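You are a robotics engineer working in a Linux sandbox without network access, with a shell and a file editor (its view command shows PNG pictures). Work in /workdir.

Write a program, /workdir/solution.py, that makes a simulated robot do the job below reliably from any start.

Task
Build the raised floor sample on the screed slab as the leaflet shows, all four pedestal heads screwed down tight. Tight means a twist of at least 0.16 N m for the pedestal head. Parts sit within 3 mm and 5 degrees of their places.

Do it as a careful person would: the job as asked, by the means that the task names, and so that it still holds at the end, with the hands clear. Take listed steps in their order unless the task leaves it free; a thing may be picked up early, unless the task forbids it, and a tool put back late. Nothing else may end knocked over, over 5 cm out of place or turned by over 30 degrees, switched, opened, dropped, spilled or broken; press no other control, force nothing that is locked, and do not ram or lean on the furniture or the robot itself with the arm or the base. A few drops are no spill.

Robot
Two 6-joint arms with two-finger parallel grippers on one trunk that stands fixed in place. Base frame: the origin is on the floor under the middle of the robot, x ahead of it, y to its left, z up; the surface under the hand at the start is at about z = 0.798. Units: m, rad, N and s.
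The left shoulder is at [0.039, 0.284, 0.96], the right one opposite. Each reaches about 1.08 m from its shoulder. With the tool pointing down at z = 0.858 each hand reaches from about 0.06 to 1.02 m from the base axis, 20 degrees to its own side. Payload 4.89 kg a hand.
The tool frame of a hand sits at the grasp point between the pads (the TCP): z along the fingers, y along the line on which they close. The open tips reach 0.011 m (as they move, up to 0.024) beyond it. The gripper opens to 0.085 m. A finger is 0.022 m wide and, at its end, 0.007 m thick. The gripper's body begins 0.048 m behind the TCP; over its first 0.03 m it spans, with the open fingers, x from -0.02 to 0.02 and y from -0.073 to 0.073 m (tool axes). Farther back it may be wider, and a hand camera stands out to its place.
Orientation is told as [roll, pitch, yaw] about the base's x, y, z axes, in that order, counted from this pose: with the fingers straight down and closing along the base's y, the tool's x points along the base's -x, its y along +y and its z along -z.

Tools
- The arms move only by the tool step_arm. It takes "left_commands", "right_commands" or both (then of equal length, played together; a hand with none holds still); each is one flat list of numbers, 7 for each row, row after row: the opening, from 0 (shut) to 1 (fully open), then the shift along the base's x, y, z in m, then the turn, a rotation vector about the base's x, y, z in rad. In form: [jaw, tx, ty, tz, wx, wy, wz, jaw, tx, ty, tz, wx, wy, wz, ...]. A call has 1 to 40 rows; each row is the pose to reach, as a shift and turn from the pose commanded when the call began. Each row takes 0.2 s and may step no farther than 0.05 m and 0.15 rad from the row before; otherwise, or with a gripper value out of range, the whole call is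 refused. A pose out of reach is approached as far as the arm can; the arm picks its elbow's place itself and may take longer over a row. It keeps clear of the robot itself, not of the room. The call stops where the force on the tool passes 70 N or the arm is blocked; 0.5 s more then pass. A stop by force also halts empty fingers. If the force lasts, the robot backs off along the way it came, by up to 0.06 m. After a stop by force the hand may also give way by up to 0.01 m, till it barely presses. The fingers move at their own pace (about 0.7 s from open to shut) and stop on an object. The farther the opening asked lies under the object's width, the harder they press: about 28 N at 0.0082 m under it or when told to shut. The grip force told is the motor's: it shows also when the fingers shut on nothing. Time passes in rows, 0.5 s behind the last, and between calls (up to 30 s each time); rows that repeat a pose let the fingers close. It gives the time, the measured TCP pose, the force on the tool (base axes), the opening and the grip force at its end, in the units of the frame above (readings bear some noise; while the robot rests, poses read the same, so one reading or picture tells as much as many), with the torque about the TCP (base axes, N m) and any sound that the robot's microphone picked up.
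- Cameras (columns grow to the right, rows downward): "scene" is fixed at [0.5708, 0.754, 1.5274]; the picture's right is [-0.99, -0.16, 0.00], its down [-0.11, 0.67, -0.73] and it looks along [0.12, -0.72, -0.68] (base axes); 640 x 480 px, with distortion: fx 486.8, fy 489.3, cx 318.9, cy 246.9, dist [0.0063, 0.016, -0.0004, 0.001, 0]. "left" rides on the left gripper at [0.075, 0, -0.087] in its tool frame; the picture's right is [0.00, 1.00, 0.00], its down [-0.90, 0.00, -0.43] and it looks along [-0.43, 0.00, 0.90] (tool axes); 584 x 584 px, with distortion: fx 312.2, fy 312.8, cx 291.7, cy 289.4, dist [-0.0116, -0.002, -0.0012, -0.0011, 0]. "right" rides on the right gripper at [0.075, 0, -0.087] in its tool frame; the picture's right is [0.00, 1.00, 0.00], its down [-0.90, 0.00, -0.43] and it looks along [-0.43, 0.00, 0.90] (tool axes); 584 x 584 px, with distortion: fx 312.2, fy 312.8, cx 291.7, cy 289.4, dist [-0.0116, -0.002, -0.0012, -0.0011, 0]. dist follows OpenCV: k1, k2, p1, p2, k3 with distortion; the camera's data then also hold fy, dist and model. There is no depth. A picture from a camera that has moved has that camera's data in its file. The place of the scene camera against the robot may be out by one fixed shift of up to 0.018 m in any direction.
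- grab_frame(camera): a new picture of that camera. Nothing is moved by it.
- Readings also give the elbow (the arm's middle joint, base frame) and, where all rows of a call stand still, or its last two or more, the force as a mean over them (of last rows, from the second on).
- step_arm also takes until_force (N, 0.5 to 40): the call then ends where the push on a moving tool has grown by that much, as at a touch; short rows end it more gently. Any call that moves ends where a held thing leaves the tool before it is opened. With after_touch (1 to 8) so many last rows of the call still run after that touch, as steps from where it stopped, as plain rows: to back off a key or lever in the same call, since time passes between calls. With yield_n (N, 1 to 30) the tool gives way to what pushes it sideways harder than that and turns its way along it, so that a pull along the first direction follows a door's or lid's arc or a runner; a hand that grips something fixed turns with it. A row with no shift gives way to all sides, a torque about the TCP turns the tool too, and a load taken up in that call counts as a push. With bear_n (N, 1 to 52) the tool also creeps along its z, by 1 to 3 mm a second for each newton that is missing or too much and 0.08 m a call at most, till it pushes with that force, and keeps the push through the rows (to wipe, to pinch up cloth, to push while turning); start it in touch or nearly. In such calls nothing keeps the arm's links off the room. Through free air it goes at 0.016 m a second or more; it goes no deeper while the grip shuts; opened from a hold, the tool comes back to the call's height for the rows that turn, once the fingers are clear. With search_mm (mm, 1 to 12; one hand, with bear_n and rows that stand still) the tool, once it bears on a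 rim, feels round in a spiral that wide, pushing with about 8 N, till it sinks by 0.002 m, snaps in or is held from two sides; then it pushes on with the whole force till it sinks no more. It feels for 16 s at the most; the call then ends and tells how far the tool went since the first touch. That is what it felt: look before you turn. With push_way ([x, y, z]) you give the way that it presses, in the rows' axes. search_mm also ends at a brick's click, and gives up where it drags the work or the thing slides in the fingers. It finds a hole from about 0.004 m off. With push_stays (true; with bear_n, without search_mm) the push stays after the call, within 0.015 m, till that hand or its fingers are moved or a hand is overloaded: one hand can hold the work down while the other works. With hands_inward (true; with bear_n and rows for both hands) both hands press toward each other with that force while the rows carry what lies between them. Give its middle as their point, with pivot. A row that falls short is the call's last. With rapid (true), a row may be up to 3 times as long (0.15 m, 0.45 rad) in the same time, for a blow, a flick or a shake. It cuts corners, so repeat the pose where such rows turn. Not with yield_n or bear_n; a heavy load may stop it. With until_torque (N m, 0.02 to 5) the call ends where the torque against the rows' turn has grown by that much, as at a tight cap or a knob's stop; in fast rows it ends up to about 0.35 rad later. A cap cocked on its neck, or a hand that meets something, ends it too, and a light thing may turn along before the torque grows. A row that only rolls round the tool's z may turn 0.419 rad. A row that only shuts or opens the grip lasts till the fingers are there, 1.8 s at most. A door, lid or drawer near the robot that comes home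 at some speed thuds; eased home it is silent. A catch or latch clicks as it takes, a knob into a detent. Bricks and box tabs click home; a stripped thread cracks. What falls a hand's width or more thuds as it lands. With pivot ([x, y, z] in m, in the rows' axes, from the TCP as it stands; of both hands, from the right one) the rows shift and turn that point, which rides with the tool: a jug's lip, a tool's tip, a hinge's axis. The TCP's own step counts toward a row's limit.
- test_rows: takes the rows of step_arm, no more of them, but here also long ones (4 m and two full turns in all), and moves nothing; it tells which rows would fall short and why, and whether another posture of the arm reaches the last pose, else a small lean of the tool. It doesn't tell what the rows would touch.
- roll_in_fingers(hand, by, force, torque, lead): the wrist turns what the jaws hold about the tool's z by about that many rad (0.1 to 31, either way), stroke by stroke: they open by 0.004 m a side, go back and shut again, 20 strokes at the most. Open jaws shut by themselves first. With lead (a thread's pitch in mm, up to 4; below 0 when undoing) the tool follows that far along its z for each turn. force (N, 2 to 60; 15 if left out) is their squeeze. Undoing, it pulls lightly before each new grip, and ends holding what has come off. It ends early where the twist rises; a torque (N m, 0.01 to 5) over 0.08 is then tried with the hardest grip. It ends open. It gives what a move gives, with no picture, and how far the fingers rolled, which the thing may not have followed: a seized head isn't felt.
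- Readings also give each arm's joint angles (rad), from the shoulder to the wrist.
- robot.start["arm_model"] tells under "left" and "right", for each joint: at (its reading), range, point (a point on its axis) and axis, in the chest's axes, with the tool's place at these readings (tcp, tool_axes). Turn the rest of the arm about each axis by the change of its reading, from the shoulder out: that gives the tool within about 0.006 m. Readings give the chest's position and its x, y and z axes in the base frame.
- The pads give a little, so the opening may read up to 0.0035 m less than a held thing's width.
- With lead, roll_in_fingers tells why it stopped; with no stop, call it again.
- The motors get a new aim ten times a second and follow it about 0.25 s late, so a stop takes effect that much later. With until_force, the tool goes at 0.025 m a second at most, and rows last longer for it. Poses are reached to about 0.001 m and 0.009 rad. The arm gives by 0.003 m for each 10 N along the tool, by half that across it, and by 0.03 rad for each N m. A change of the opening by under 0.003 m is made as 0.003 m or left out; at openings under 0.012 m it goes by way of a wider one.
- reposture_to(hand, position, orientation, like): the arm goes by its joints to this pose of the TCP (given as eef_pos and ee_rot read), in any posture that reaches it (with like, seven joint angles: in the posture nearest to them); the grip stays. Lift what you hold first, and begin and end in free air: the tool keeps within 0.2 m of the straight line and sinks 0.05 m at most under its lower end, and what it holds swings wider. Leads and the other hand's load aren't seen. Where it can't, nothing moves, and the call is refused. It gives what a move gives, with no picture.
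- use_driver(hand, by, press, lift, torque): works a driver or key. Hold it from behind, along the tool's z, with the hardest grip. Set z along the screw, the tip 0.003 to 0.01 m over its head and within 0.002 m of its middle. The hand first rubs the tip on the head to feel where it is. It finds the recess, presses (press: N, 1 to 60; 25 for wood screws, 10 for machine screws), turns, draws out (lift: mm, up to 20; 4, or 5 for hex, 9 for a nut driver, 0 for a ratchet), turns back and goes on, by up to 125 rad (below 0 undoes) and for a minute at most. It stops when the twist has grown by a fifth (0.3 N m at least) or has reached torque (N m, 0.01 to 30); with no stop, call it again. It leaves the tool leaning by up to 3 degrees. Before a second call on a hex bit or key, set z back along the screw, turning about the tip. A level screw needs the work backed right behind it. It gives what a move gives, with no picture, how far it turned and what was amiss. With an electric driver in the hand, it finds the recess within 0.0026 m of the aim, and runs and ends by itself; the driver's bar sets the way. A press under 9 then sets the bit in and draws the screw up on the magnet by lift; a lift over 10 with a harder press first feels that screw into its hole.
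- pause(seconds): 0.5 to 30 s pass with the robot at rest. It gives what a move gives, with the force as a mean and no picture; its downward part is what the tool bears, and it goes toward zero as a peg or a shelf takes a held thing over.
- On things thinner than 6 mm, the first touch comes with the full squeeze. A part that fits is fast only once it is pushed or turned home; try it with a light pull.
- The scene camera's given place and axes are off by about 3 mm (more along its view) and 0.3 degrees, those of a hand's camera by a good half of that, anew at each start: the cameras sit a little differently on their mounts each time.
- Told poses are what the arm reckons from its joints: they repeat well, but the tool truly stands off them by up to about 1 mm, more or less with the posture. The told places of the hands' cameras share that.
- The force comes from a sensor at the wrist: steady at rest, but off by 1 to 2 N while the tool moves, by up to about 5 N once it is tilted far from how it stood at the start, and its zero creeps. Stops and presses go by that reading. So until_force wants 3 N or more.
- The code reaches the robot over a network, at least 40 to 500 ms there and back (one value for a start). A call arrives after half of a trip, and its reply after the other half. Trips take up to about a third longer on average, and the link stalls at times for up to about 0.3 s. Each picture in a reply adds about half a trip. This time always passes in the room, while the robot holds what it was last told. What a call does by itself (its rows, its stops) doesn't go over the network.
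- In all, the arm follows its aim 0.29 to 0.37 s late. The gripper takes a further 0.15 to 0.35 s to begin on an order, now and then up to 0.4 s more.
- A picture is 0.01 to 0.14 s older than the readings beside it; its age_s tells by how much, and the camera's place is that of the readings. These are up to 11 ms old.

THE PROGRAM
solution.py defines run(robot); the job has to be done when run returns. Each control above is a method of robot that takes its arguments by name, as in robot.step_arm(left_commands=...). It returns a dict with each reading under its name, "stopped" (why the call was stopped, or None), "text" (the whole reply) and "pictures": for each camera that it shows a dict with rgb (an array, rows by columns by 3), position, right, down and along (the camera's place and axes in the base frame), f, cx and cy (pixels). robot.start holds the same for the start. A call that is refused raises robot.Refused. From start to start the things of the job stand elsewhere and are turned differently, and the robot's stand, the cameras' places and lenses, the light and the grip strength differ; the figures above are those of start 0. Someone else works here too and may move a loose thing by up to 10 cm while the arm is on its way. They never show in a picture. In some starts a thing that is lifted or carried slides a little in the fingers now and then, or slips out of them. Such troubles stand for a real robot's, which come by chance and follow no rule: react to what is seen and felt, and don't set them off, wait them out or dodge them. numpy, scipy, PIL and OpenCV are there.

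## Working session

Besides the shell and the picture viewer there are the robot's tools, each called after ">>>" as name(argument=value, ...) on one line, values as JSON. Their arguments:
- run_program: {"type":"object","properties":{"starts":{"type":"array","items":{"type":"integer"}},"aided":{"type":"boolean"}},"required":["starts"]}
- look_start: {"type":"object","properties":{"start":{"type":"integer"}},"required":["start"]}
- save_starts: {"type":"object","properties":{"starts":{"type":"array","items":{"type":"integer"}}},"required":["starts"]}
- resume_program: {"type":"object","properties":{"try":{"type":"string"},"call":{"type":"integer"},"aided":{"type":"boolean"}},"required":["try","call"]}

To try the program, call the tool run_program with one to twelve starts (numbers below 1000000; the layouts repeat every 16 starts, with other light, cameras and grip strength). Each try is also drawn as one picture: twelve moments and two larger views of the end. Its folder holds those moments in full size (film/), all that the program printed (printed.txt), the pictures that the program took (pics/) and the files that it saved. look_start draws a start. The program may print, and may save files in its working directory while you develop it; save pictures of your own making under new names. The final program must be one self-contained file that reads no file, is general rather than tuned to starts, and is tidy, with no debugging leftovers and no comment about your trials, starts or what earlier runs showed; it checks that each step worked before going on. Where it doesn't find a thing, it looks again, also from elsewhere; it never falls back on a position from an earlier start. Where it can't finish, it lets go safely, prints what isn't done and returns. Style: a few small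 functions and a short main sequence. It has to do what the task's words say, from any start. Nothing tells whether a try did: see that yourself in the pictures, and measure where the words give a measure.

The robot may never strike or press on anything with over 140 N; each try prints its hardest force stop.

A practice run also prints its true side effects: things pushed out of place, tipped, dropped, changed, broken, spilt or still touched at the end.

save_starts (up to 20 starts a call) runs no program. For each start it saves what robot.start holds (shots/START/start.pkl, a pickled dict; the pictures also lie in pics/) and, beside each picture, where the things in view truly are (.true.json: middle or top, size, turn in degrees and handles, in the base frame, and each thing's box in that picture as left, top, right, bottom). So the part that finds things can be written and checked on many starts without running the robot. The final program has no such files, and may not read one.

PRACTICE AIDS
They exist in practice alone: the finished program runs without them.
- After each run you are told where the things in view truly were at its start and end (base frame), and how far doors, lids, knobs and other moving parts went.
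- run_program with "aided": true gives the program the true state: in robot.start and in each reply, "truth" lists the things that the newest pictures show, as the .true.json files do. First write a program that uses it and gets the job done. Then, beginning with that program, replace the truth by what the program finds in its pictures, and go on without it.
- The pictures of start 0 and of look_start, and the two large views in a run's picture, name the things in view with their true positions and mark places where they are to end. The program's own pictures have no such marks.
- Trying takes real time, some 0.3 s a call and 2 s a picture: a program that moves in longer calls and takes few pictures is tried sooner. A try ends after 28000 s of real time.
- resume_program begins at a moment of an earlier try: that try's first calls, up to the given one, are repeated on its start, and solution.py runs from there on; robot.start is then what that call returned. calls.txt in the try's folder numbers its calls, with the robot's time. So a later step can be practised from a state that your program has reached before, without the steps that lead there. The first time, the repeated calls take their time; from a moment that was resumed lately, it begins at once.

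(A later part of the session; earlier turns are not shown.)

```bash
cd /workdir; cat src/40_site.py; bash dev/lg.sh 026_start106 198 216 260
```

```text
# ---------------------------------------------------------------- the job

class Site:
    """The robot, and what it knows of the things on the table."""

    def __init__(self, robot):
        self.arms = [Arm(robot, side) for side in ("left", "right")]
        self.robot, self.arm = robot, self.arms[0]
        self.work, self.fixed = None, []    # the slab with all that is built on it; the mat and the surrounds
        self.loose, self.held = [], None
        self.hold = np.eye(4)               # the tool's pose in the frame of the held part
        self.lost = []                      # where parts were that are no longer there
        self.surveys, self.work_seen = 0, False
        self.left_over = Counter(kind for kind, _ in STEPS)

    @property
    def things(self):
        return [self.work] * bool(self.work) + self.fixed + self.loose

    @property
    def missing(self):
        return self.left_over.total() - len(self.loose)

    # moving

    def go(self, arm, goal):
        """Takes an arm to a pose, over everything on the table; the other arm gets out of the way first."""
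        for other in self.arms:
            if other is not arm and goal is not arm.home and apart(other.pose, other.home) > 0.02:
                self.go(other, other.home)
        self.arm, relief = arm, Relief(self.things)
        floor = TABLE_Z + (0.055 if self.work else 0.16)
        load = place(inv(self.hold), self.held.shape.skin) if self.held else np.zeros((0, 3))

        def clear(T):
            points = np.vstack([arm.body(T, max(arm.width, arm.jaw)), place(T, load)])
            return (points[:, 2] > np.maximum(relief.height(points, -1), floor) + 0.008).all()

        arm.travel(goal, clear, 0.6 if self.held else 1.0)
        self.check_grip()
        if apart(arm.pose, goal) > 0.01:
            arm.misses.append(goal)
            raise Snag(f"the {arm.side} arm didn't get there")

    def rise(self):
        self.arm.play(self.arm.arc(self.arm.pose, self.arm.hover(self.arm.pose), 0.5))

    def check_grip(self):
        part = self.held
        if part and self.arm.width < EMPTY:
            self.held = None
            self.lost.append(np.r_[self.arm.pose[:2, 3], TABLE_Z])
            self.rise()
            raise Snag(f"the {part.kind} has slipped out")

    def let_go(self):
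        arm, kind = self.arm, self.held.kind
        self.loose.append(Thing(kind, arm.pose @ inv(self.hold)))
        self.held = None
        arm.grip(min(max(arm.width, PARTS[kind].width) + 0.008, OPEN))
        self.rise()

    # looking

    def survey(self):
        """Looks over the whole table with both hands, from other places each time, and lists what lies there."""
        views, near, aside = [], self.surveys % 3, self.surveys % 2
        self.surveys += 1
        for arm in self.arms:
            arm.jaw = OPEN
            for x, y in ((0.48, 0.14), (0.48, 0.42), (0.68, 0.42), (0.88, 0.42), (0.88, 0.14), (0.68, 0.14)):
                target = np.array([x - 0.05 * near, (y - 0.09 * aside) * np.sign(arm.base[1]), TABLE_Z])
                self.go(arm, arm.viewpoint(target, 0.35, 0.7 * near - heading(target - arm.base)))
                views.append(arm.snap())
        if not self.work or fit(self.work, views, trust=LEVEL) < 0.3:
            self.find_slab(views)
        self.loose, self.lost, self.work_seen = [], [], True
        for kind, count in sorted((+self.left_over).items(), key=lambda item: list(PARTS).index(item[0])):
            self.loose += find(kind, views, self.things, wanted=count)[:count]

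    def get_bearings(self):
        for _ in range(4):
            with tolerating_snags():
                return self.survey()
        raise Stuck("the table can't be surveyed")

    def find_slab(self, views):
        slabs = find("slab", views, [])
        if not slabs:
            raise Snag("the slab isn't to be seen")
        pose = slabs[0].pose
        pose = shift(*pose[:2, 3], TABLE_Z + MAT_THICKNESS) @ turn(heading(pose[:3, 0]) * Z)
        if self.work:
            self.work.pose = pose
            return
        slab, close = Thing("slab", pose), []
        for arm in self.arms[::-1]:
            for yaw, lean in ((0, 0.6), (0, 0), (1.6, 0), (2.7, 0), (-1.6, 0.1)):
                self.go(arm, arm.viewpoint(slab.middle, CLOSE, yaw, lean))
                close.append(arm.snap())
        calibrate(slab, views + close, self.arms)
        mat = Thing("mat", slab.pose @ shift(0.04, 0, 0))
        fit(mat, views, [slab], (16, 10, 6, 4, 2), LEVEL)
        self.work, self.fixed = slab, [mat, Thing("ground", mat.pose), Thing("surrounds", mat.pose)]

    def look(self, arm, pose):
        """Takes a picture from a pose, and lets what it shows replace what was known of the parts in view."""
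        self.go(arm, pose)
        view = arm.snap()
        for part in self.loose:
            part.sharp = None
        for kind in +self.left_over:
            old = [p for p in self.loose if p.kind == kind and view.shows(p, self.things)]
            self.loose = [p for p in self.loose if p not in old]
            unseen = [p for p in self.loose if p.kind == kind]
            new = find(kind, [view], self.things, old, self.left_over[kind] - len(unseen))
            for part in new:
                part.sharp = arm if norm(part.middle - view.eye) < CLOSE and view.shows(part, self.things) else None
            self.lost += [p.middle for p in old if not any(map(p.overlaps, new))]
            unseen.sort(key=lambda p: -gap(p.middle, new))
            known = sorted(new + unseen, key=lambda p: -(p.merit if p in new else PARTS[kind].least + 0.15))
            self.loose = [p for p in self.loose if p.kind != kind] + known[:self.left_over[kind]]

    def look_down(self, spot, distance, yaw=0.0):
        arm = min(self.arms, key=lambda a: norm(a.base - spot) - 0.15 * (a is self.arm))
        arm.jaw = OPEN
        self.look(arm, arm.viewpoint(spot, distance, yaw))

    def look_for_lost(self):
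        """Looks from higher up, and then all over the table, for parts that have gone missing."""
        spots, self.lost = self.lost[-2:], []
        for (distance, yaw), spot in product(((0.3, 0), (0.3, 1.6), (0.38, -1.2)), spots):
            if self.missing:
                self.look_down(spot, distance, yaw)
        if spots and self.missing or not self.work_seen:
            self.survey()
        self.lost = []

    def measure_work(self, views, others):
        work = self.work.moved(np.eye(4))
        self.work_seen = fit(work, views, self.loose + others, trust=LEVEL) > 0.2
        if self.work_seen:
            self.work = work

    def measure_held(self):
        """Makes sure that the part is still in the fingers, and sees how it sits there."""
        self.check_grip()
        arm, part = self.arm, self.held
        view = arm.snap()
        part.pose = arm.pose @ inv(self.hold)
        find_held(part, view, [self.work])
        self.hold = inv(part.pose) @ arm.pose
        return view

    def misfit(self, part, seat):
        """How far the part's holes are beside, and over, where they belong."""
        holes = np.outer(PARTS[part.kind].holes, X)
        found = place(inv(self.work.pose @ seat) @ part.pose, holes)
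        beside = min(norm((found - h)[:, :2], axis=1).max() for h in (holes, -holes))
        return beside if angle(part.axis, Z) < 0.15 else np.inf, found[:, 2].max()

    def inspect(self, kind, seat, enough):
        """How high over its seat a part stands on the pins there; None if the pictures show none.

        Unless that is low enough at first sight, it is looked at from other sides as well."""
        views, height = [], None
        for yaw, lean in ((None, 0), (0, 0.5), (1.6, 0.1)):
            pose = self.work.pose @ seat
            if yaw is not None:
                self.go(self.arm, self.arm.viewpoint(pose[:3, 3], 0.22, yaw, lean))
            views.append(self.arm.snap())
            self.measure_work(views, [Thing(kind, pose)])
            part = find_seated(kind, self.work.pose @ seat, views, [self.work])
            height = self.misfit(part, seat)[1] if part and self.misfit(part, seat)[0] < 0.0025 else None
            if height is not None and height < enough:
                break
        if height is not None:
            self.loose = [p for p in self.loose if p.kind != kind or self.misfit(p, seat)[0] > 0.01]
        return height

    # handling

    def brink(self, part):
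        """How far a part would have to roll to drop off the mat, from where it would run on a long way."""
        if abs(part.axis[2]) > 0.2 or part.skin[:, 2].min() < TABLE_Z + MAT_THICKNESS / 2:
            return np.inf
        mat, steps = self.fixed[0], np.linspace(-0.07, 0.07, 71)
        line = place(inv(mat.pose), part.middle + np.outer(steps, np.cross(part.axis, Z)))
        return min(abs(steps[(abs(line) > mat.shape.halves)[:, :2].any(1)]), default=np.inf)

    def candidates(self, kind):
        """Groups of parts to pick up: what lies on things, what may roll away, the rest, what is in their way."""
        mine = [p for p in self.loose if p.kind == kind]
        perched = [p for p in self.loose if any(map(p.lies_on, [self.work] + self.loose))]
        yield from ([p] for p in sorted(perched, key=lambda p: -p.middle[2]))
        yield from ([p] for p in sorted(mine, key=self.brink) if self.brink(p) < np.inf)
        yield mine
        for part in mine:
            gaps = {p: p.distance(part.skin).min() for p in self.loose if p.kind != kind}
            near = sorted((p for p in gaps if gaps[p] < 0.045), key=gaps.get)
            if near and best_grip(self.arms, [part], [t for t in self.things if t not in near]).part:
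                yield from ([p] for p in near)

    def choose(self, kind, seat):
        """The grip to take next, if there is one."""
        for parts in filter(None, self.candidates(kind)):
            goal = self.work.pose @ seat if parts[0].kind == kind else None
            choice = best_grip(self.arms, parts, self.things, goal)
            if choice.part:
                return choice
        return None

    def fetch(self, kind, seat):
        """Finds the next part, looks at it from close by and picks it up."""
        last_survey = self.surveys + 3
        for round_ in range(1, 10):
            self.look_for_lost()
            choice = self.choose(kind, seat)
            if not choice and self.surveys >= last_survey:
                raise Stuck(f"no {kind} can be found that the fingers can get at")
            if not choice:
                self.survey()
                continue
            arm, part, hover = choice.arm, choice.part, choice.arm.hover(choice.tool)
            sure = part.sharp is arm and (part.merit > PARTS[part.kind].fair or round_ > 6)
            if sure and (1 < round_ and apart(arm.pose, hover) < 0.03 or 3 < round_):
                self.grasp(choice)
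                self.loose.remove(part)
                self.held, self.hold = part, choice.hold
                self.draw_out()
                self.rise()
                self.measure_held()
                return
            arm.jaw = choice.opening
            self.look(arm, hover if round_ < 4 or round_ % 2 else arm.viewpoint(part.middle, 0.2, 0.8 * round_ - 4))
        raise Snag(f"no {kind} can be seen well enough to grip it")

    def grasp(self, choice):
        arm, tool, part = choice.arm, choice.tool, choice.part
        arm.jaw, part.sharp = choice.opening, None
        self.go(arm, arm.hover(tool))
        arm.feel(above(tool, 0.015), tool)
        if norm((arm.pose - tool)[:3, 3]) > 0.004:
            arm.misses.append(tool)
            self.rise()
            raise Snag(f"the fingers met something over the {part.kind}")
        arm.grip(0)
        if not max(choice.width - 0.007, EMPTY) < arm.width < choice.width + 0.004:
            arm.grip(choice.opening)
            self.rise()
            self.loose = [p for p in self.loose if p is not part]
            self.lost.append(part.middle)
            raise Snag(f"the fingers missed the {part.kind}")

    def draw_out(self):
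        """Slides a held part that lies under the work out from there, by the shortest way that is free."""
        arm, part = self.arm, self.held
        points = part.skin + 0.005 * Z
        ways = [place(turn((heading(part.pose[:3, 0]) + k * np.pi / 6) * Z), X) for k in range(12)]
        for length in np.arange(0, 0.2, 0.005):
            for way in ways:
                if not self.work.hides(points + length * way, part.middle + 10 * Z).any():
                    if length:
                        arm.play(arm.line(arm.pose, shift(length * way) @ arm.pose, 0.005), until_force=10)
                    return
            ways = [way for way in ways if gap(points + (length + 0.005) * way, [self.work]) > -0.001]

    def set_aside(self):
        """Puts the held part down on free table."""
        arm, kind, relief = self.arm, self.held.kind, Relief(self.things)
        for _ in range(3):
            rest, hold = rest_pose(arm, kind, self.hold, relief.rests(kind, 4), relief), self.hold
            if not rest.arm:
                raise Snag(f"there is no room to put the {kind} down")
            self.go(arm, arm.hover(rest.tool))
            self.measure_held()
            if apart(hold, self.hold) < 0.008:
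                break
        tool = rest.tool @ inv(hold) @ self.hold
        arm.feel(shift(0.012 * Z) @ tool, shift(-0.008 * Z) @ tool)
        self.check_grip()
        self.let_go()

    def set_on(self, seat):
        """Sets the held part on its pins and lets it go; tells whether it could go on as it is held."""
        arm, part, spec = self.arm, self.held, PARTS[self.held.kind]
        for _ in range(7):
            choice = seat_pose(arm, part.kind, self.hold, self.work.pose @ seat, Relief(self.things))
            if choice.cost > DETOUR:
                return False
            over = shift((spec.pin + 0.008) * Z) @ choice.tool
            if apart(arm.pose, over) > 0.012:
                self.go(arm, over)
                self.measure_work([self.measure_held()], [part])
                if not self.work_seen:
                    return False
                continue
            arm.feel(over, shift(-0.001 * Z) @ choice.tool)
            for least, search in ((0.002, {}), (max(spec.slack - 0.001, 0.004), {"search_mm": 4})):
                if (arm.pose - choice.tool)[2, 3] > least:
                    arm.press(6, **search)
            self.measure_work([self.measure_held()], [part])
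            beside, height = self.misfit(part, seat)
            if beside < 0.0025 and height < max(spec.slack, 0.003):
                self.let_go()
                return True
            self.rise()
        return False

    def bring(self, kind, seat):
        """Brings a part to a seat, putting it or what is in its way aside first where that is needed."""
        for _ in range(8):
            if not self.held:
                self.fetch(kind, seat)
            if self.held.kind == kind and self.set_on(seat):
                return
            self.set_aside()
        raise Snag(f"no {kind} can be brought to its seat")

    def approach(self, kind, seat, poses, width, **limits):
        """Takes the better placed hand over a part on the work; gives the grip as seen from there."""
        tools, relief = self.work.pose @ seat @ poses, Relief(self.things)
        grips = [best_pose(arm, tools, relief, width, 0.015, (0.016,), **limits) for arm in self.arms]
        grip = min(grips, key=lambda g: g.cost + 0.4 * (g.arm is not self.arm))
        if not grip.arm:
            raise Snag(f"no arm reaches the {kind}")
        grip.arm.jaw, tool = grip.opening, inv(self.work.pose) @ grip.tool
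        self.go(grip.arm, grip.arm.hover(grip.tool))
        part = Thing(kind, self.work.pose @ seat)
        self.measure_work([grip.arm.snap()], [part])
        return grip._replace(tool=self.work.pose @ tool, part=part)

    def tighten(self, seat):
        """Grips the head that stands there from above, and screws it down."""
        upright = make_hold(0, PARTS["head"], 0).pose
        self.grasp(self.approach("head", seat, spins("head") @ upright, PARTS["head"].width, most_roll=1.2))
        arm = self.arm
        arm.press(6)
        for _ in range(4):
            end = arm.call(self.robot.roll_in_fingers, hand=arm.side, by=31, torque=TIGHT, lead=THREAD_PITCH)["stopped"]
            if end:
                break
        arm.jaw = arm.width
        self.rise()
        if "torque" not in str(end):
            raise Snag("the head doesn't come tight")

    def push_home(self, kind, seat, height):
        """Presses a part that hangs on its pins down, with a finger tip on each side of each pin."""
        top = SHAPES[kind].halves[0, 2] * 2 + height + tip_reach(0.014)
        for x in PARTS[kind].holes:
            leans = [spin @ turn(lean * Y) @ DOWN for spin in spins(kind) for lean in (0, -0.25, 0.25)]
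            grip = self.approach(kind, seat, shift(x, 0, top) @ np.array(leans), -0.002)
            self.arm.feel(shift(0.008 * Z) @ grip.tool, shift(-height * Z) @ grip.tool)
            self.arm.press(15)
            self.rise()

    def install(self, kind, seat):
        """Does one step of the leaflet; after a snag it goes on from how things then stand."""
        thread, driven = THREAD_LENGTH * (kind == "head"), False
        for attempt in range(10):
            with tolerating_snags():
                enough = 0.004 if driven else 0.0025 + thread
                height = self.inspect(kind, seat, enough) if attempt and not self.held else None
                if height is None:
                    if attempt and not self.lost and not self.held:
                        self.lost.append(place(self.work.pose, seat[:3, 3]))
                    driven = False
                    self.bring(kind, shift(thread * Z) @ seat)
                elif height < enough and (driven or not thread):
                    self.work.shape = self.work.shape.joined(SHAPES[kind], seat)
                    self.left_over[kind] -= 1
                    return
                elif thread:
                    self.tighten(shift(np.clip(height, 0, thread) * Z) @ seat)
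                    driven = True
                else:
                    self.push_home(kind, seat, height)
                    driven = True
        raise Stuck(f"the {kind} won't go on")

    def stand_back(self):
        """Puts down what is still held, and takes the hands clear."""
        with tolerating_snags():
            if self.held:
                self.set_aside()
        for arm in sorted(self.arms, key=lambda arm: arm is not self.arm):
            arm.home = arm.start
            with tolerating_snags():
                self.go(arm, arm.home)


def run(robot):
    site = Site(robot)
    try:
        site.get_bearings()
        for kind, seat in STEPS:
            site.install(kind, seat)
        print("The floor sample is built.")
    except Exception as reason:
        print(f"Stopped: {reason}. Not fitted: {dict(+site.left_over)}")
    site.stand_back()
[198 t780] measure_work True 0.71 [702.0, 1.6, 806.9] yaw -0.15
[198 t780] find_seated 0.51
[198 t780] inspect height 0.7
[198 t780] install ======== head {head: 0, pad: 4, batten: 2, board: 5} empty next seat pad 0.00 (6.1s)
[198 t780] choose pad right cost 0.9 at [846.6, -222.1, 812.8] tilt 0 lean 0 slant 0.00 open 0.054 hold [0.0, 0.0, 24.4] 
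[201 t791] look {pad: 4, batten: 2, board: 5} lost 0 sharp [pad 0.91, pad 0.89]
[201 t791] choose pad right cost 0.0 at [847.5, -222.6, 812.8] tilt 0 lean 0 slant -0.00 open 0.054 hold [0.0, 0.0, 24.4] 
[203 t798] right {until_force: 5} [847.2, -222.9, 831.9] F [0.0, 0.1, 0.5] w 0.0549
[206 t803] SNAG in grasp the fingers missed the pad
[207 t803] measure_work True 0.59 [702.1, 2.4, 807.0] yaw -0.21
[207 t803] find_seated NOTHING
[209 t806] measure_work True 0.59 [701.7, 1.6, 807.8] yaw -0.11
[209 t806] find_seated NOTHING
[211 t810] measure_work True 0.64 [701.7, 1.6, 807.6] yaw -0.07
[211 t810] find_seated NOTHING
[211 t810] inspect height None
[213 t815] look {pad: 4, batten: 2, board: 5} lost 0 sharp [] (1.4s)
[213 t815] choose pad right cost 0.6 at [596.2, -359.1, 812.8] tilt 0 lean 0 slant -0.00 open 0.054 hold [0.0, 0.0, 24.4] 
[215 t820] look {pad: 4, batten: 2, board: 5} lost 0 sharp [pad 0.94]
[215 t820] choose pad right cost 0.0 at [596.2, -358.5, 812.8] tilt 0 lean 0 slant 0.00 open 0.054 hold [0.0, 0.0, 24.4] 
```

```bash
cd /workdir; sed -n 196,216p runs/026_start106/calls.txt | cut -c1-260; ls runs/026_start106; ls runs/026_start106/pics | sed -n 1,200p | tr '\n' ' '; cat dev/sh.py; grep -n "pad" runs/026_start106/printed.txt | sed -n 1,400p | grep -n "look\|choose" | tail -30 | cut -c1-220
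```

```text
196 778.9 s roll_in_fingers
197 780.3 s step_arm
198 780.5 s grab_frame
199 786.9 s step_arm
200 791.1 s step_arm
201 791.3 s grab_frame
202 793.6 s step_arm
203 797.9 s step_arm
204 799.9 s step_arm
205 801.7 s step_arm
206 803.1 s step_arm
207 803.3 s grab_frame
208 806.1 s step_arm
209 806.3 s grab_frame
210 810.0 s step_arm
211 810.2 s grab_frame
212 814.8 s step_arm
213 814.9 s grab_frame
214 819.6 s step_arm
215 819.8 s grab_frame
216 821.6 s step_arm
calls.txt
film
film.png
log.txt
pics
printed.txt
solution.py
truths.pkl
000_left.json 000_left.png 000_right.json 000_right.png 000_scene.json 000_scene.png 003_left.json 003_left.png 006_left.json 006_left.png 008_left.json 008_left.png 010_left.json 010_left.png 013_left.json 013_left.png 015_left.json 015_left.png 019_right.json 019_right.png 022_right.json 022_right.png 024_right.json 024_right.png 026_right.json 026_right.png 029_right.json 029_right.png 031_right.json 031_right.png 034_right.json 034_right.png 036_right.json 036_right.png 039_right.json 039_right.png 041_right.json 041_right.png 045_right.json 045_right.png 049_left.json 049_left.png 052_left.json 052_left.png 054_left.json 054_left.png 057_left.json 057_left.png 061_left.json 061_left.png 064_left.json 064_left.png 070_left.json 070_left.png 073_left.json 073_left.png 075_left.json 075_left.png 078_left.json 078_left.png 081_left.json 081_left.png 092_left.json 092_left.png 095_right.json 095_right.png 101_right.json 101_right.png 104_right.json 104_right.png 111_left.json 111_left.png 113_left.json 113_left.png 119_left.json 119_left.png 121_left.json 121_left.png 123_left.json 123_left.png 126_left.json 126_left.png 128_left.json 128_left.png 139_left.json 139_left.png 141_left.json 141_left.png 146_left.json 146_left.png 149_left.json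 149_left.png 155_right.json 155_right.png 161_right.json 161_right.png 163_right.json 163_right.png 165_right.json 165_right.png 168_right.json 168_right.png 170_right.json 170_right.png 180_right.json 180_right.png 183_right.json 183_right.png 188_right.json 188_right.png 190_right.json 190_right.png 195_right.json 195_right.png 201_right.json 201_right.png 203_right.json 203_right.png 209_left.json 209_left.png 215_left.json 215_left.png 217_left.json 217_left.png 219_left.json 219_left.png 222_left.json 222_left.png 224_left.json 224_left.png 232_left.json 232_left.png 235_right.json 235_right.png 241_right.json 241_right.png 243_right.json 243_right.png 245_right.json 245_right.png 247_right.json 247_right.png 249_right.json 249_right.png 255_right.json 255_right.png 257_right.json 257_right.png 259_right.json 259_right.png 262_right.json 262_right.png 264_right.json 264_right.png 266_right.json 266_right.png 269_right.json 269_right.png 271_right.json 271_right.png 277_right.json 277_right.png 279_right.json 279_right.png 281_right.json 281_right.png 284_right.json 284_right.png 286_right.json 286_right.png 291_right.json 291_right.png 293_right.json 293_right.png 295_right.json 295_right.png 298_right.json 298_right.png 301_right.json 301_right.png 306_right.json 306_right.png 308_right.json 308_right.png 310_right.json 310_right.png 313_right.json 313_right.png 316_left.json 316_left.png 321_left.json 321_left.png 324_left.json 324_left.png 326_left.json 326_left.png 329_left.json 329_left.png 331_left.json 331_left.png # sh.py RUN cols scale call...
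exec(open('/workdir/dev/load.py').read())
fs=[picfile(sys.argv[1],int(c)) for c in sys.argv[4:]]; print([f.split('/')[-1] for f in fs])
mont(fs,'/workdir/my/m1.png',int(sys.argv[2]),float(sys.argv[3]),True)
```

```bash
cd /workdir; python dev/sh.py 026_start106 2 1 201 213; grep -n "^\[20[1-6] \|^\[21[0-5] " runs/026_start106/log.txt | cut -c1-400
```

```text
['235_right.png', '247_right.png']
215:[201 t791]   snap right [772.4, -219.3, 977.9]
216:[201 t791] look {'pad': 4, 'batten': 2, 'board': 5} lost 0 sharp ['pad 0.91', 'pad 0.89'] (0.8s)
217:[201 t791] choose pad right cost 0.0 at [847.5, -222.6, 812.8] tilt 0 lean 0 slant -0.00 open 0.054 hold [0.0, 0.0, 24.4]  (0.4s)
218:[203 t798]    step_arm right {'until_force': 5} [847.2, -222.9, 831.9] F [0.0, 0.1, 0.5] w 0.0549 None []
219:[206 t803] SNAG in grasp the fingers missed the pad
226:[211 t810]   snap right [765.1, 40.0, 1090.5]
227:[211 t810] measure_work True 0.64 [701.7, 1.6, 807.6] yaw -0.07 (0.2s)
228:[211 t810] find_seated NOTHING (0.0s)
229:[211 t810] inspect height None (0.6s)
230:[213 t815]   snap right [806.4, -234.5, 1112.6]
231:[213 t815] look {'pad': 4, 'batten': 2, 'board': 5} lost 0 sharp [] (1.4s)
232:[213 t815] choose pad right cost 0.6 at [596.2, -359.1, 812.8] tilt 0 lean 0 slant -0.00 open 0.054 hold [0.0, 0.0, 24.4]  (0.6s)
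233:[215 t820]   snap right [525.7, -381.5, 978.6]
234:[215 t820] look {'pad': 4, 'batten': 2, 'board': 5} lost 0 sharp ['pad 0.94'] (0.3s)
235:[215 t820] choose pad right cost 0.0 at [596.2, -358.5, 812.8] tilt 0 lean 0 slant 0.00 open 0.054 hold [0.0, 0.0, 24.4]  (0.3s)
```

View /workdir/my/m1.png

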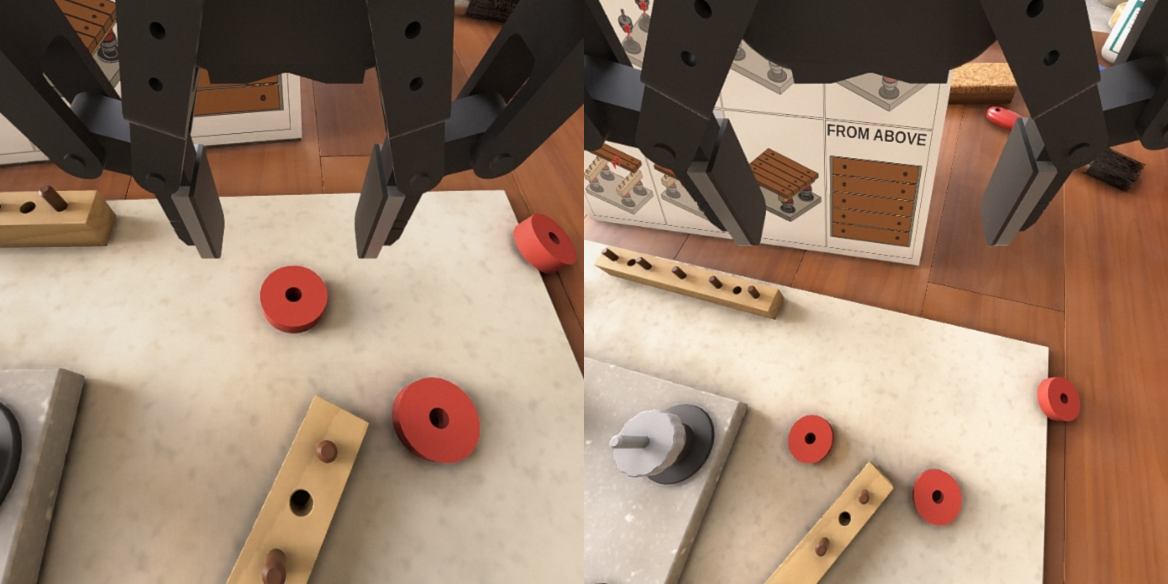

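```bash
cd /workdir; grep -n "choose pad" runs/026_start106/log.txt | cut -c1-200; echo; grep -n "choose pad\|SNAG" runs/018_start90/log.txt | cut -c1-200; python dev/sh.py 018_start90 2 1 $(grep -B4 "missed the pad" runs/018_start90/log.txt | grep " snap " | tail -1 | sed 's/^\[\([0-9]*\) .*/\1/') 136
```

```text
214:[198 t780] choose pad right cost 0.9 at [846.6, -222.1, 812.8] tilt 0 lean 0 slant 0.00 open 0.054 hold [0.0, 0.0, 24.4]  (0.6s)
217:[201 t791] choose pad right cost 0.0 at [847.5, -222.6, 812.8] tilt 0 lean 0 slant -0.00 open 0.054 hold [0.0, 0.0, 24.4]  (0.4s)
232:[213 t815] choose pad right cost 0.6 at [596.2, -359.1, 812.8] tilt 0 lean 0 slant -0.00 open 0.054 hold [0.0, 0.0, 24.4]  (0.6s)
235:[215 t820] choose pad right cost 0.0 at [596.2, -358.5, 812.8] tilt 0 lean 0 slant 0.00 open 0.054 hold [0.0, 0.0, 24.4]  (0.3s)
265:[234 t857] choose pad right cost 0.8 at [780.4, -289.8, 812.8] tilt 0 lean 0 slant -0.00 open 0.054 hold [0.0, 0.0, 24.4]  (0.4s)
268:[236 t861] choose pad right cost 0.1 at [780.8, -289.6, 812.8] tilt 0 lean 0 slant -0.00 open 0.054 hold [0.0, 0.0, 24.4]  (0.3s)
287:[248 t883] choose pad right cost 0.3 at [795.7, -176.6, 812.8] tilt 0 lean 0 slant -0.00 open 0.054 hold [0.0, 0.0, 24.4]  (0.3s)
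290:[250 t885] choose pad right cost 0.1 at [795.6, -177.2, 812.8] tilt 0 lean 0 slant 0.00 open 0.054 hold [0.0, 0.0, 24.4]  (0.3s)
309:[262 t908] choose pad right cost 1.0 at [883.3, -387.0, 809.5] tilt 21 lean 21 slant -0.00 open 0.054 hold [0.0, 0.0, 24.4]  (0.2s)
312:[264 t913] choose pad right cost 0.4 at [883.4, -387.4, 809.3] tilt 20 lean 20 slant 0.00 open 0.054 hold [0.0, 0.0, 24.4]  (0.2s)

117:[119 t415] choose pad right cost 5.3 at [774.9, -273.8, 833.3] tilt 9 lean 9 slant -0.11 open 0.054 hold [0.0, 0.0, 24.4]  (0.8s)
120:[122 t429] choose pad right cost 4.6 at [776.7, -286.1, 830.0] tilt 23 lean 23 slant -0.00 open 0.054 hold [0.0, 0.0, 24.4]  (0.6s)
123:[124 t436] choose pad right cost 4.8 at [783.1, -282.0, 828.3] tilt 31 lean 31 slant -0.13 open 0.054 hold [0.0, 0.0, 24.4]  (0.7s)
125:[129 t449] SNAG in grasp the fingers missed the pad
245:[223 t816] choose pad right cost 0.7 at [846.3, -225.4, 812.4] tilt 0 lean 0 slant 0.00 open 0.054 hold [0.0, 0.0, 24.4]  (0.4s)
248:[225 t818] choose pad right cost 0.1 at [772.8, -293.1, 812.4] tilt 0 lean 0 slant 0.00 open 0.054 hold [0.0, 0.0, 24.4]  (0.3s)
251:[227 t821] choose pad right cost 0.1 at [846.6, -224.5, 812.4] tilt 0 lean 0 slant -0.00 open 0.054 hold [0.0, 0.0, 24.4]  (0.3s)
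254:[229 t824] choose pad right cost 0.1 at [773.1, -293.3, 812.4] tilt 0 lean 0 slant 0.00 open 0.054 hold [0.0, 0.0, 24.4]  (0.3s)
274:[242 t846] choose pad right cost 0.1 at [846.5, -224.6, 812.4] tilt 0 lean 0 slant 0.00 open 0.054 hold [0.0, 0.0, 24.4]  (0.3s)
277:[244 t849] choose pad right cost 0.2 at [846.2, -224.8, 812.4] tilt 0 lean 0 slant -0.00 open 0.054 hold [0.0, 0.0, 24.4]  (0.3s)
296:[256 t869] choose pad right cost 0.7 at [594.8, -361.2, 812.4] tilt 0 lean 0 slant -0.00 open 0.054 hold [0.0, 0.0, 24.4]  (0.2s)
299:[258 t872] choose pad right cost 0.2 at [595.5, -360.6, 812.4] tilt 0 lean 0 slant -0.00 open 0.054 hold [0.0, 0.0, 24.4]  (0.2s)
318:[270 t895] choose pad right cost 1.0 at [883.3, -389.0, 808.9] tilt 20 lean 20 slant -0.00 open 0.054 hold [0.0, 0.0, 24.4]  (0.2s)
321:[272 t900] choose pad right cost 0.6 at [881.9, -388.4, 809.1] tilt 20 lean 13 slant 0.00 open 0.054 hold [2.4, 0.0, 25.6]  (0.2s)
494:[388 t1121] SNAG in go the board has slipped out
['150_right.png', '163_right.png']
```

```bash
cd /workdir; sed -n 112,135p runs/018_start90/log.txt | cut -c1-220; python dev/sh.py 018_start90 3 0.8 122 124 136
```

```text
[115 t407] choose head left cost 5.8 at [860.0, -157.6, 827.9] tilt 90 lean 37 slant 0.00 open 0.060 hold [9.6, 0.0, 26.9]  (1.2s)
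[117 t412]   snap left [828.2, -48.2, 920.4]
[117 t412] look {'head': 1, 'pad': 4, 'batten': 2, 'board': 5} lost 1 sharp ['pad 0.72'] (0.9s)
[119 t415]   snap left [734.0, -67.1, 1087.4]
[119 t415] look {'head': 2, 'pad': 4, 'batten': 2, 'board': 5} lost 1 sharp [] (3.4s)
[119 t415] choose pad right cost 5.3 at [774.9, -273.8, 833.3] tilt 9 lean 9 slant -0.11 open 0.054 hold [0.0, 0.0, 24.4]  (0.8s)
[122 t429]   snap right [762.7, -209.2, 1005.4]
[122 t429] look {'head': 2, 'pad': 4, 'batten': 2, 'board': 5} lost 0 sharp ['head 0.63', 'pad 0.86', 'pad 0.77'] (3.5s)
[122 t429] choose pad right cost 4.6 at [776.7, -286.1, 830.0] tilt 23 lean 23 slant -0.00 open 0.054 hold [0.0, 0.0, 24.4]  (0.6s)
[124 t436]   snap right [820.9, -184.3, 957.7]
[124 t436] look {'head': 2, 'pad': 4, 'batten': 2, 'board': 5} lost 0 sharp ['pad 0.90', 'pad 0.66'] (1.8s)
[124 t436] choose pad right cost 4.8 at [783.1, -282.0, 828.3] tilt 31 lean 31 slant -0.13 open 0.054 hold [0.0, 0.0, 24.4]  (0.7s)
[126 t444]    step_arm right {'until_force': 5} [786.7, -273.3, 843.6] F [-1.1, 0.7, -0.7] w 0.0548 None []
[129 t449] SNAG in grasp the fingers missed the pad
[130 t449]   snap right [814.7, -168.2, 941.7]
[130 t449] measure_work False 0.00 [700.6, -0.9, 807.8] yaw 0.06 (0.0s)
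[130 t449] find_seated NOTHING (0.0s)
[132 t455]   snap right [537.0, -11.8, 1023.9]
[132 t455] measure_work True 0.71 [701.7, -0.8, 807.2] yaw -0.00 (0.0s)
[132 t455] find_seated NOTHING (0.0s)
[134 t458]   snap right [642.5, 36.5, 1063.1]
[134 t458] measure_work True 0.73 [701.9, -0.7, 807.0] yaw 0.05 (0.1s)
[134 t458] find_seated NOTHING (0.0s)
[134 t458] inspect height None (0.5s)
['148_right.png', '150_right.png', '163_right.png']
```

View /workdir/my/m1.png

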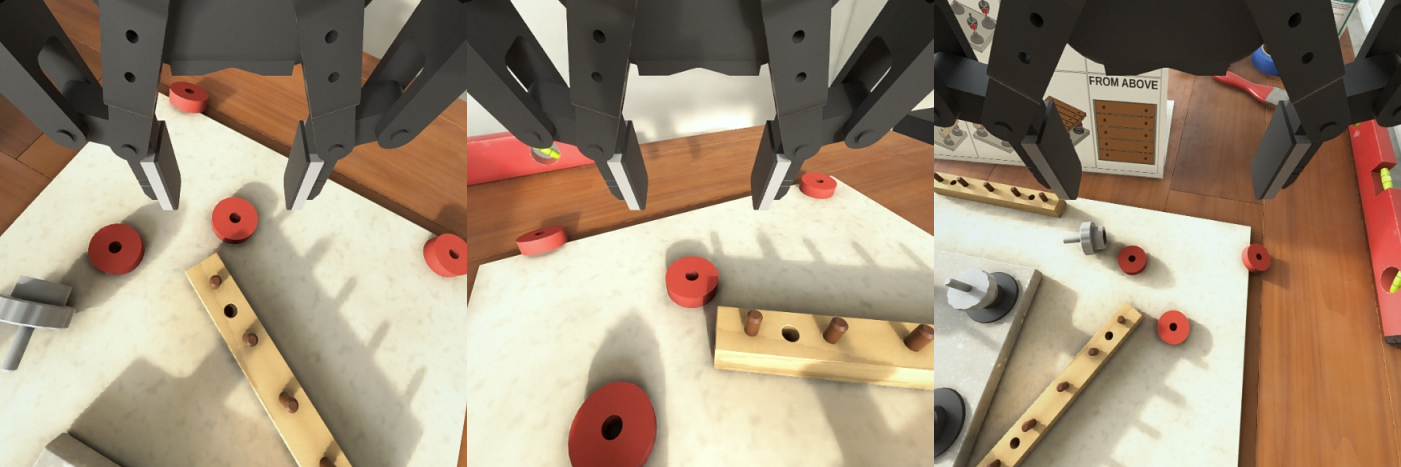

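```bash
cd /workdir; cat dev/build.sh; diff -r src my/src_026 && echo same_as_026; bash dev/build.sh final; awk 'length>120' solution.py; wc -l solution.py; python -m pyflakes solution.py 2>&1 | head; grep -n "open(\|truth\|pickle\|imwrite\|print(" solution.py; python -c "import solution; print('ok')"; md5sum solution.py; cat dev/st.sh
```

```text
cd /workdir; cat src/*.py > solution.py; if [ "$1" != final ]; then cat dev/trace.py >> solution.py; fi; python -m py_compile solution.py && wc -l solution.py; python -m pyflakes solution.py 2>/dev/null
true
same_as_026
1525 solution.py
1525 solution.py
python3.13: No module named pyflakes
41:        print("Snag:", snag)
1522:        print("The floor sample is built.")
1524:        print(f"Stopped: {reason}. Not fitted: {dict(+site.left_over)}")
ok
2944d070b59d53e9ab5f81ea8966c65b  solution.py
#!/bin/bash
# st.sh PREFIX: one line a run, and its snags
for r in /workdir/runs/$1*; do echo "$(basename $r) $(tail -1 $r/log.txt) grasps $(grep -c '\] grasp' $r/log.txt) asides $(grep -c 'set_aside done' $r/log.txt) surveys $(grep -c '\] survey' $r/log.txt) push $(grep -c push_home $r/log.txt) pin $(grep -c 'grasp w 0.00' $r/log.txt) notheld $(grep -c 'NOT AS' $r/log.txt) $(grep -o 'heard: [a-z, ]*' $r/log.txt | sort | uniq -c | tr -s ' \n' ' ')"; grep "SNAG\|Error" $r/log.txt | cut -c1-110 | head -6 | sed 's/^/     /'; done
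```

>>> run_program(starts=[107,108,109,110,111,112])

```text
start 107: the program ran to its end; ended at 1116 s after 375 calls; force stops 0; side effects: none; picture: runs/027_start107/film.png
truly, at the start (base frame, m): rubber pad middle [0.792, -0.284, 0.813], turned 77.0 degrees; rubber pad middle [0.929, -0.322, 0.813], turned -109.0 degrees; rubber pad middle [0.922, -0.017, 0.813], turned -14.0 degrees; rubber pad middle [0.861, -0.3, 0.813], turned -116.0 degrees; pegged batten middle [0.752, -0.106, 0.826], turned -90.0 degrees; pegged batten middle [0.801, -0.165, 0.826], turned 84.0 degrees; drilled floorboard middle [0.607, 0.193, 0.814], turned -94.0 degrees; drilled floorboard middle [0.706, 0.302, 0.814], turned -90.0 degrees; drilled floorboard middle [0.775, 0.302, 0.814], turned -90.0 degrees; drilled floorboard middle [0.844, 0.302, 0.814], turned -90.0 degrees; drilled floorboard middle [0.949, 0.208, 0.814], turned -84.0 degrees; pedestal head middle [0.599, 0.049, 0.829], turned -104.0 degrees; pedestal head middle [0.959, -0.255, 0.829], turned -138.0 degrees; pedestal head middle [0.596, -0.166, 0.82], turned -168.0 degrees; pedestal head middle [0.953, -0.093, 0.829], turned -146.0 degrees; screed slab middle [0.752, 0.05, 0.832], turned -90.0 degrees
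truly, at the end (base frame, m): rubber pad middle [0.815, -0.025, 0.877], turned 71.0 degrees; rubber pad middle [0.689, 0.124, 0.877], turned -113.0 degrees; rubber pad middle [0.814, 0.124, 0.877], turned -14.0 degrees; rubber pad middle [0.69, -0.026, 0.877], turned -115.0 degrees; pegged batten middle [0.753, -0.025, 0.903], turned -90.0 degrees; pegged batten middle [0.752, 0.125, 0.903], turned 91.0 degrees; drilled floorboard middle [0.836, 0.051, 0.915], turned -89.0 degrees; drilled floorboard middle [0.794, 0.05, 0.915], turned -89.0 degrees; drilled floorboard middle [0.752, 0.05, 0.915], turned -90.0 degrees; drilled floorboard middle [0.71, 0.049, 0.915], turned -89.0 degrees; drilled floorboard middle [0.668, 0.049, 0.915], turned -90.0 degrees; pedestal head middle [0.815, -0.025, 0.872], turned -18.0 degrees; pedestal head middle [0.688, 0.124, 0.872], turned -73.0 degrees; pedestal head middle [0.689, -0.026, 0.872], turned 121.0 degrees; pedestal head middle [0.814, 0.125, 0.872], turned -68.0 degrees; screed slab middle [0.752, 0.05, 0.832], turned -90.0 degrees
The floor sample is built.

start 108: the program ran to its end; ended at 1118 s after 369 calls; force stops 0; side effects: none; picture: runs/027_start108/film.png
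truly, at the start (base frame, m): rubber pad middle [0.517, -0.243, 0.813], turned 0.0 degrees; rubber pad middle [0.835, -0.065, 0.813], turned 165.0 degrees; rubber pad middle [0.871, -0.289, 0.81], turned -114.0 degrees; rubber pad middle [0.774, -0.199, 0.813], turned 144.0 degrees; pegged batten middle [0.652, -0.056, 0.826], turned -90.0 degrees; pegged batten middle [0.652, -0.112, 0.826], turned -90.0 degrees; drilled floorboard middle [0.503, 0.396, 0.814], turned -112.0 degrees; drilled floorboard middle [0.606, 0.352, 0.814], turned -90.0 degrees; drilled floorboard middle [0.675, 0.352, 0.814], turned -90.0 degrees; drilled floorboard middle [0.744, 0.352, 0.814], turned -90.0 degrees; drilled floorboard middle [0.813, 0.352, 0.814], turned -91.0 degrees; pedestal head middle [0.515, -0.18, 0.829], turned 77.0 degrees; pedestal head middle [0.815, 0.064, 0.829], turned 96.0 degrees; pedestal head middle [0.702, -0.176, 0.834], turned -90.0 degrees; pedestal head middle [0.844, -0.142, 0.829], turned -70.0 degrees; screed slab middle [0.652, 0.1, 0.832], turned -90.0 degrees
truly, at the end (base frame, m): rubber pad middle [0.716, 0.175, 0.877], turned 0.0 degrees; rubber pad middle [0.589, 0.175, 0.877], turned 173.0 degrees; rubber pad middle [0.589, 0.025, 0.877], turned -93.0 degrees; rubber pad middle [0.714, 0.024, 0.877], turned 145.0 degrees; pegged batten middle [0.652, 0.175, 0.903], turned -90.0 degrees; pegged batten middle [0.652, 0.025, 0.903], turned -90.0 degrees; drilled floorboard middle [0.736, 0.1, 0.915], turned -90.0 degrees; drilled floorboard middle [0.694, 0.1, 0.915], turned -90.0 degrees; drilled floorboard middle [0.652, 0.101, 0.915], turned -90.0 degrees; drilled floorboard middle [0.569, 0.101, 0.915], turned -90.0 degrees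; drilled floorboard middle [0.611, 0.1, 0.915], turned -90.0 degrees; pedestal head middle [0.714, 0.024, 0.872], turned 130.0 degrees; pedestal head middle [0.588, 0.025, 0.872], turned 166.0 degrees; pedestal head middle [0.589, 0.175, 0.872], turned -82.0 degrees; pedestal head middle [0.715, 0.174, 0.872], turned -51.0 degrees; screed slab middle [0.652, 0.1, 0.832], turned -90.0 degrees
The floor sample is built.

start 109: the program ran to its end; ended at 1114 s after 381 calls; force stops 0; side effects: none; picture: runs/027_start109/film.png
truly, at the start (base frame, m): rubber pad middle [0.65, -0.328, 0.812], turned -20.0 degrees; rubber pad middle [0.831, -0.309, 0.813], turned -23.0 degrees; rubber pad middle [0.637, -0.117, 0.809], turned 135.0 degrees; rubber pad middle [0.778, -0.228, 0.813], turned -116.0 degrees; pegged batten middle [0.802, -0.106, 0.826], turned -90.0 degrees; pegged batten middle [0.802, -0.162, 0.826], turned -90.0 degrees; drilled floorboard middle [0.662, 0.327, 0.814], turned -72.0 degrees; drilled floorboard middle [0.756, 0.302, 0.814], turned -90.0 degrees; drilled floorboard middle [0.825, 0.302, 0.814], turned -90.0 degrees; drilled floorboard middle [0.894, 0.302, 0.814], turned -90.0 degrees; drilled floorboard middle [0.963, 0.302, 0.814], turned -91.0 degrees; pedestal head middle [0.663, -0.218, 0.829], turned -27.0 degrees; pedestal head middle [0.981, -0.131, 0.829], turned 15.0 degrees; pedestal head middle [0.948, -0.35, 0.82], turned -175.0 degrees; pedestal head middle [0.932, -0.263, 0.829], turned 100.0 degrees
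truly, at the end (base frame, m): rubber pad middle [0.739, -0.025, 0.877], turned -15.0 degrees; rubber pad middle [0.865, 0.124, 0.877], turned 151.0 degrees; rubber pad middle [0.739, 0.124, 0.877], turned -114.0 degrees; pegged batten middle [0.802, 0.125, 0.903], turned -90.0 degrees; pegged batten middle [0.802, -0.025, 0.903], turned -90.0 degrees; drilled floorboard middle [0.886, 0.049, 0.915], turned -90.0 degrees; drilled floorboard middle [0.76, 0.051, 0.915], turned -90.0 degrees; drilled floorboard middle [0.802, 0.05, 0.915], turned -90.0 degrees; drilled floorboard middle [0.844, 0.05, 0.915], turned -90.0 degrees; drilled floorboard middle [0.718, 0.05, 0.915], turned -90.0 degrees; pedestal head middle [0.865, 0.125, 0.872], turned -27.0 degrees; pedestal head middle [0.738, -0.025, 0.872], turned -108.0 degrees; pedestal head middle [0.739, 0.125, 0.872], turned 93.0 degrees
The floor sample is built.

start 110: the program ran to its end; ended at 1213 s after 412 calls; force stops 0; side effects: none; picture: runs/027_start110/film.png
truly, at the start (base frame, m): rubber pad middle [0.542, -0.186, 0.81], turned -33.0 degrees; rubber pad middle [0.737, -0.374, 0.813], turned 94.0 degrees; rubber pad middle [0.849, -0.386, 0.811], turned -19.0 degrees; rubber pad middle [0.864, -0.157, 0.813], turned -107.0 degrees; pegged batten middle [0.702, -0.156, 0.826], turned -90.0 degrees; pegged batten middle [0.702, -0.212, 0.826], turned -90.0 degrees; drilled floorboard middle [0.548, 0.26, 0.814], turned -73.0 degrees; drilled floorboard middle [0.656, 0.252, 0.814], turned -90.0 degrees; drilled floorboard middle [0.725, 0.252, 0.814], turned -90.0 degrees; drilled floorboard middle [0.794, 0.252, 0.814], turned -90.0 degrees; drilled floorboard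 middle [0.863, 0.252, 0.814], turned -91.0 degrees; pedestal head middle [0.486, -0.044, 0.823], turned 173.0 degrees; pedestal head middle [0.744, -0.295, 0.829], turned 47.0 degrees; pedestal head middle [0.599, -0.354, 0.829], turned -144.0 degrees; pedestal head middle [0.855, -0.093, 0.829], turned 87.0 degrees; screed slab middle [0.702, 0.0, 0.832], turned -90.0 degrees
truly, at the end (base frame, m): rubber pad middle [0.638, 0.074, 0.877], turned -20.0 degrees; rubber pad middle [0.766, -0.075, 0.877], turned 92.0 degrees; rubber pad middle [0.638, -0.076, 0.877], turned -33.0 degrees; pegged batten middle [0.702, 0.075, 0.903], turned -89.0 degrees; pegged batten middle [0.703, -0.075, 0.903], turned -89.0 degrees; drilled floorboard middle [0.702, 0.0, 0.915], turned -89.0 degrees; drilled floorboard middle [0.744, 0.0, 0.915], turned -90.0 degrees; drilled floorboard middle [0.661, -0.001, 0.915], turned -89.0 degrees; drilled floorboard middle [0.786, 0.0, 0.915], turned -90.0 degrees; drilled floorboard middle [0.619, -0.001, 0.915], turned -89.0 degrees; pedestal head middle [0.765, -0.075, 0.872], turned -112.0 degrees; pedestal head middle [0.638, 0.075, 0.872], turned 51.0 degrees; pedestal head middle [0.639, -0.075, 0.872], turned 111.0 degrees; screed slab middle [0.702, 0.0, 0.832], turned -90.0 degrees; cream work board middle [0.742, 0.0, 0.802], turned -90.0 degrees
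Snag: the fingers missed the board
Snag: the board has slipped out
The floor sample is built.

start 111: the program ran to its end; ended at 1165 s after 402 calls; force stops 0; side effects: none; picture: runs/027_start111/film.png
truly, at the start (base frame, m): rubber pad middle [0.801, -0.288, 0.813], turned -11.0 degrees; rubber pad middle [0.871, -0.269, 0.813], turned -119.0 degrees; rubber pad middle [0.738, -0.318, 0.813], turned -121.0 degrees; rubber pad middle [0.879, -0.06, 0.813], turned 76.0 degrees; pegged batten middle [0.652, -0.105, 0.826], turned 94.0 degrees; pegged batten middle [0.702, -0.162, 0.826], turned -90.0 degrees; drilled floorboard middle [0.587, 0.302, 0.814], turned -90.0 degrees; drilled floorboard middle [0.656, 0.302, 0.814], turned -90.0 degrees; drilled floorboard middle [0.725, 0.302, 0.814], turned -90.0 degrees; drilled floorboard middle [0.794, 0.302, 0.814], turned -90.0 degrees; drilled floorboard middle [0.863, 0.302, 0.814], turned -91.0 degrees; pedestal head middle [0.881, -0.366, 0.815], turned -93.0 degrees; pedestal head middle [0.677, -0.226, 0.834], turned -90.0 degrees; pedestal head middle [0.752, -0.226, 0.834], turned -90.0 degrees; pedestal head middle [0.863, -0.152, 0.829], turned -142.0 degrees
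truly, at the end (base frame, m): rubber pad middle [0.764, -0.025, 0.877], turned 2.0 degrees; rubber pad middle [0.639, -0.024, 0.877], turned -106.0 degrees; rubber pad middle [0.765, 0.126, 0.877], turned -115.0 degrees; rubber pad middle [0.639, 0.126, 0.877], turned 83.0 degrees; pegged batten middle [0.702, -0.024, 0.903], turned 89.0 degrees; pegged batten middle [0.702, 0.125, 0.903], turned -91.0 degrees; drilled floorboard middle [0.744, 0.05, 0.915], turned -91.0 degrees; drilled floorboard middle [0.618, 0.051, 0.915], turned -91.0 degrees; drilled floorboard middle [0.702, 0.05, 0.915], turned -91.0 degrees; drilled floorboard middle [0.66, 0.051, 0.915], turned -91.0 degrees; drilled floorboard middle [0.786, 0.05, 0.915], turned -90.0 degrees; pedestal head middle [0.639, -0.024, 0.872], turned 70.0 degrees; pedestal head middle [0.765, 0.125, 0.872], turned -88.0 degrees; pedestal head middle [0.765, -0.025, 0.872], turned -75.0 degrees; pedestal head middle [0.639, 0.126, 0.872], turned 52.0 degrees
The floor sample is built.

start 112: the program ran to its end; ended at 1242 s after 426 calls; force stops 0; side effects: none; picture: runs/027_start112/film.png
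truly, at the start (base frame, m): rubber pad middle [0.812, -0.313, 0.813], turned 10.0 degrees; rubber pad middle [0.741, -0.29, 0.813], turned -57.0 degrees; rubber pad middle [0.966, -0.219, 0.813], turned -73.0 degrees; rubber pad middle [0.924, -0.118, 0.813], turned 140.0 degrees; pegged batten middle [0.698, -0.109, 0.826], turned 86.0 degrees; pegged batten middle [0.752, -0.162, 0.826], turned -90.0 degrees; drilled floorboard middle [0.588, 0.306, 0.812], turned 102.0 degrees; drilled floorboard middle [0.749, 0.296, 0.814], turned -109.0 degrees; drilled floorboard middle [0.931, 0.069, 0.814], turned -85.0 degrees; drilled floorboard middle [0.844, 0.302, 0.814], turned -90.0 degrees; drilled floorboard middle [0.913, 0.302, 0.814], turned -91.0 degrees; pedestal head middle [0.618, -0.259, 0.829], turned 41.0 degrees; pedestal head middle [0.752, -0.222, 0.829], turned 168.0 degrees; pedestal head middle [0.824, -0.235, 0.829], turned 28.0 degrees; pedestal head middle [0.901, -0.307, 0.829], turned -20.0 degrees; screed slab middle [0.752, 0.05, 0.832], turned -90.0 degrees
truly, at the end (base frame, m): rubber pad middle [0.815, -0.025, 0.877], turned -29.0 degrees; rubber pad middle [0.688, -0.024, 0.877], turned -66.0 degrees; rubber pad middle [0.689, 0.125, 0.877], turned -180.0 degrees; pegged batten middle [0.752, 0.125, 0.903], turned 90.0 degrees; pegged batten middle [0.752, -0.025, 0.903], turned -90.0 degrees; drilled floorboard middle [0.752, 0.05, 0.915], turned 90.0 degrees; drilled floorboard middle [0.71, 0.05, 0.915], turned -90.0 degrees; drilled floorboard middle [0.668, 0.051, 0.915], turned -90.0 degrees; drilled floorboard middle [0.794, 0.05, 0.915], turned -90.0 degrees; drilled floorboard middle [0.835, 0.05, 0.915], turned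 -90.0 degrees; pedestal head middle [0.688, -0.025, 0.872], turned -180.0 degrees; pedestal head middle [0.689, 0.125, 0.872], turned 98.0 degrees; pedestal head middle [0.814, -0.025, 0.872], turned -25.0 degrees; screed slab middle [0.751, 0.05, 0.832], turned -90.0 degrees; cream work board middle [0.792, 0.05, 0.802], turned -90.0 degrees
Snag: the fingers met something over the board
The floor sample is built.
```

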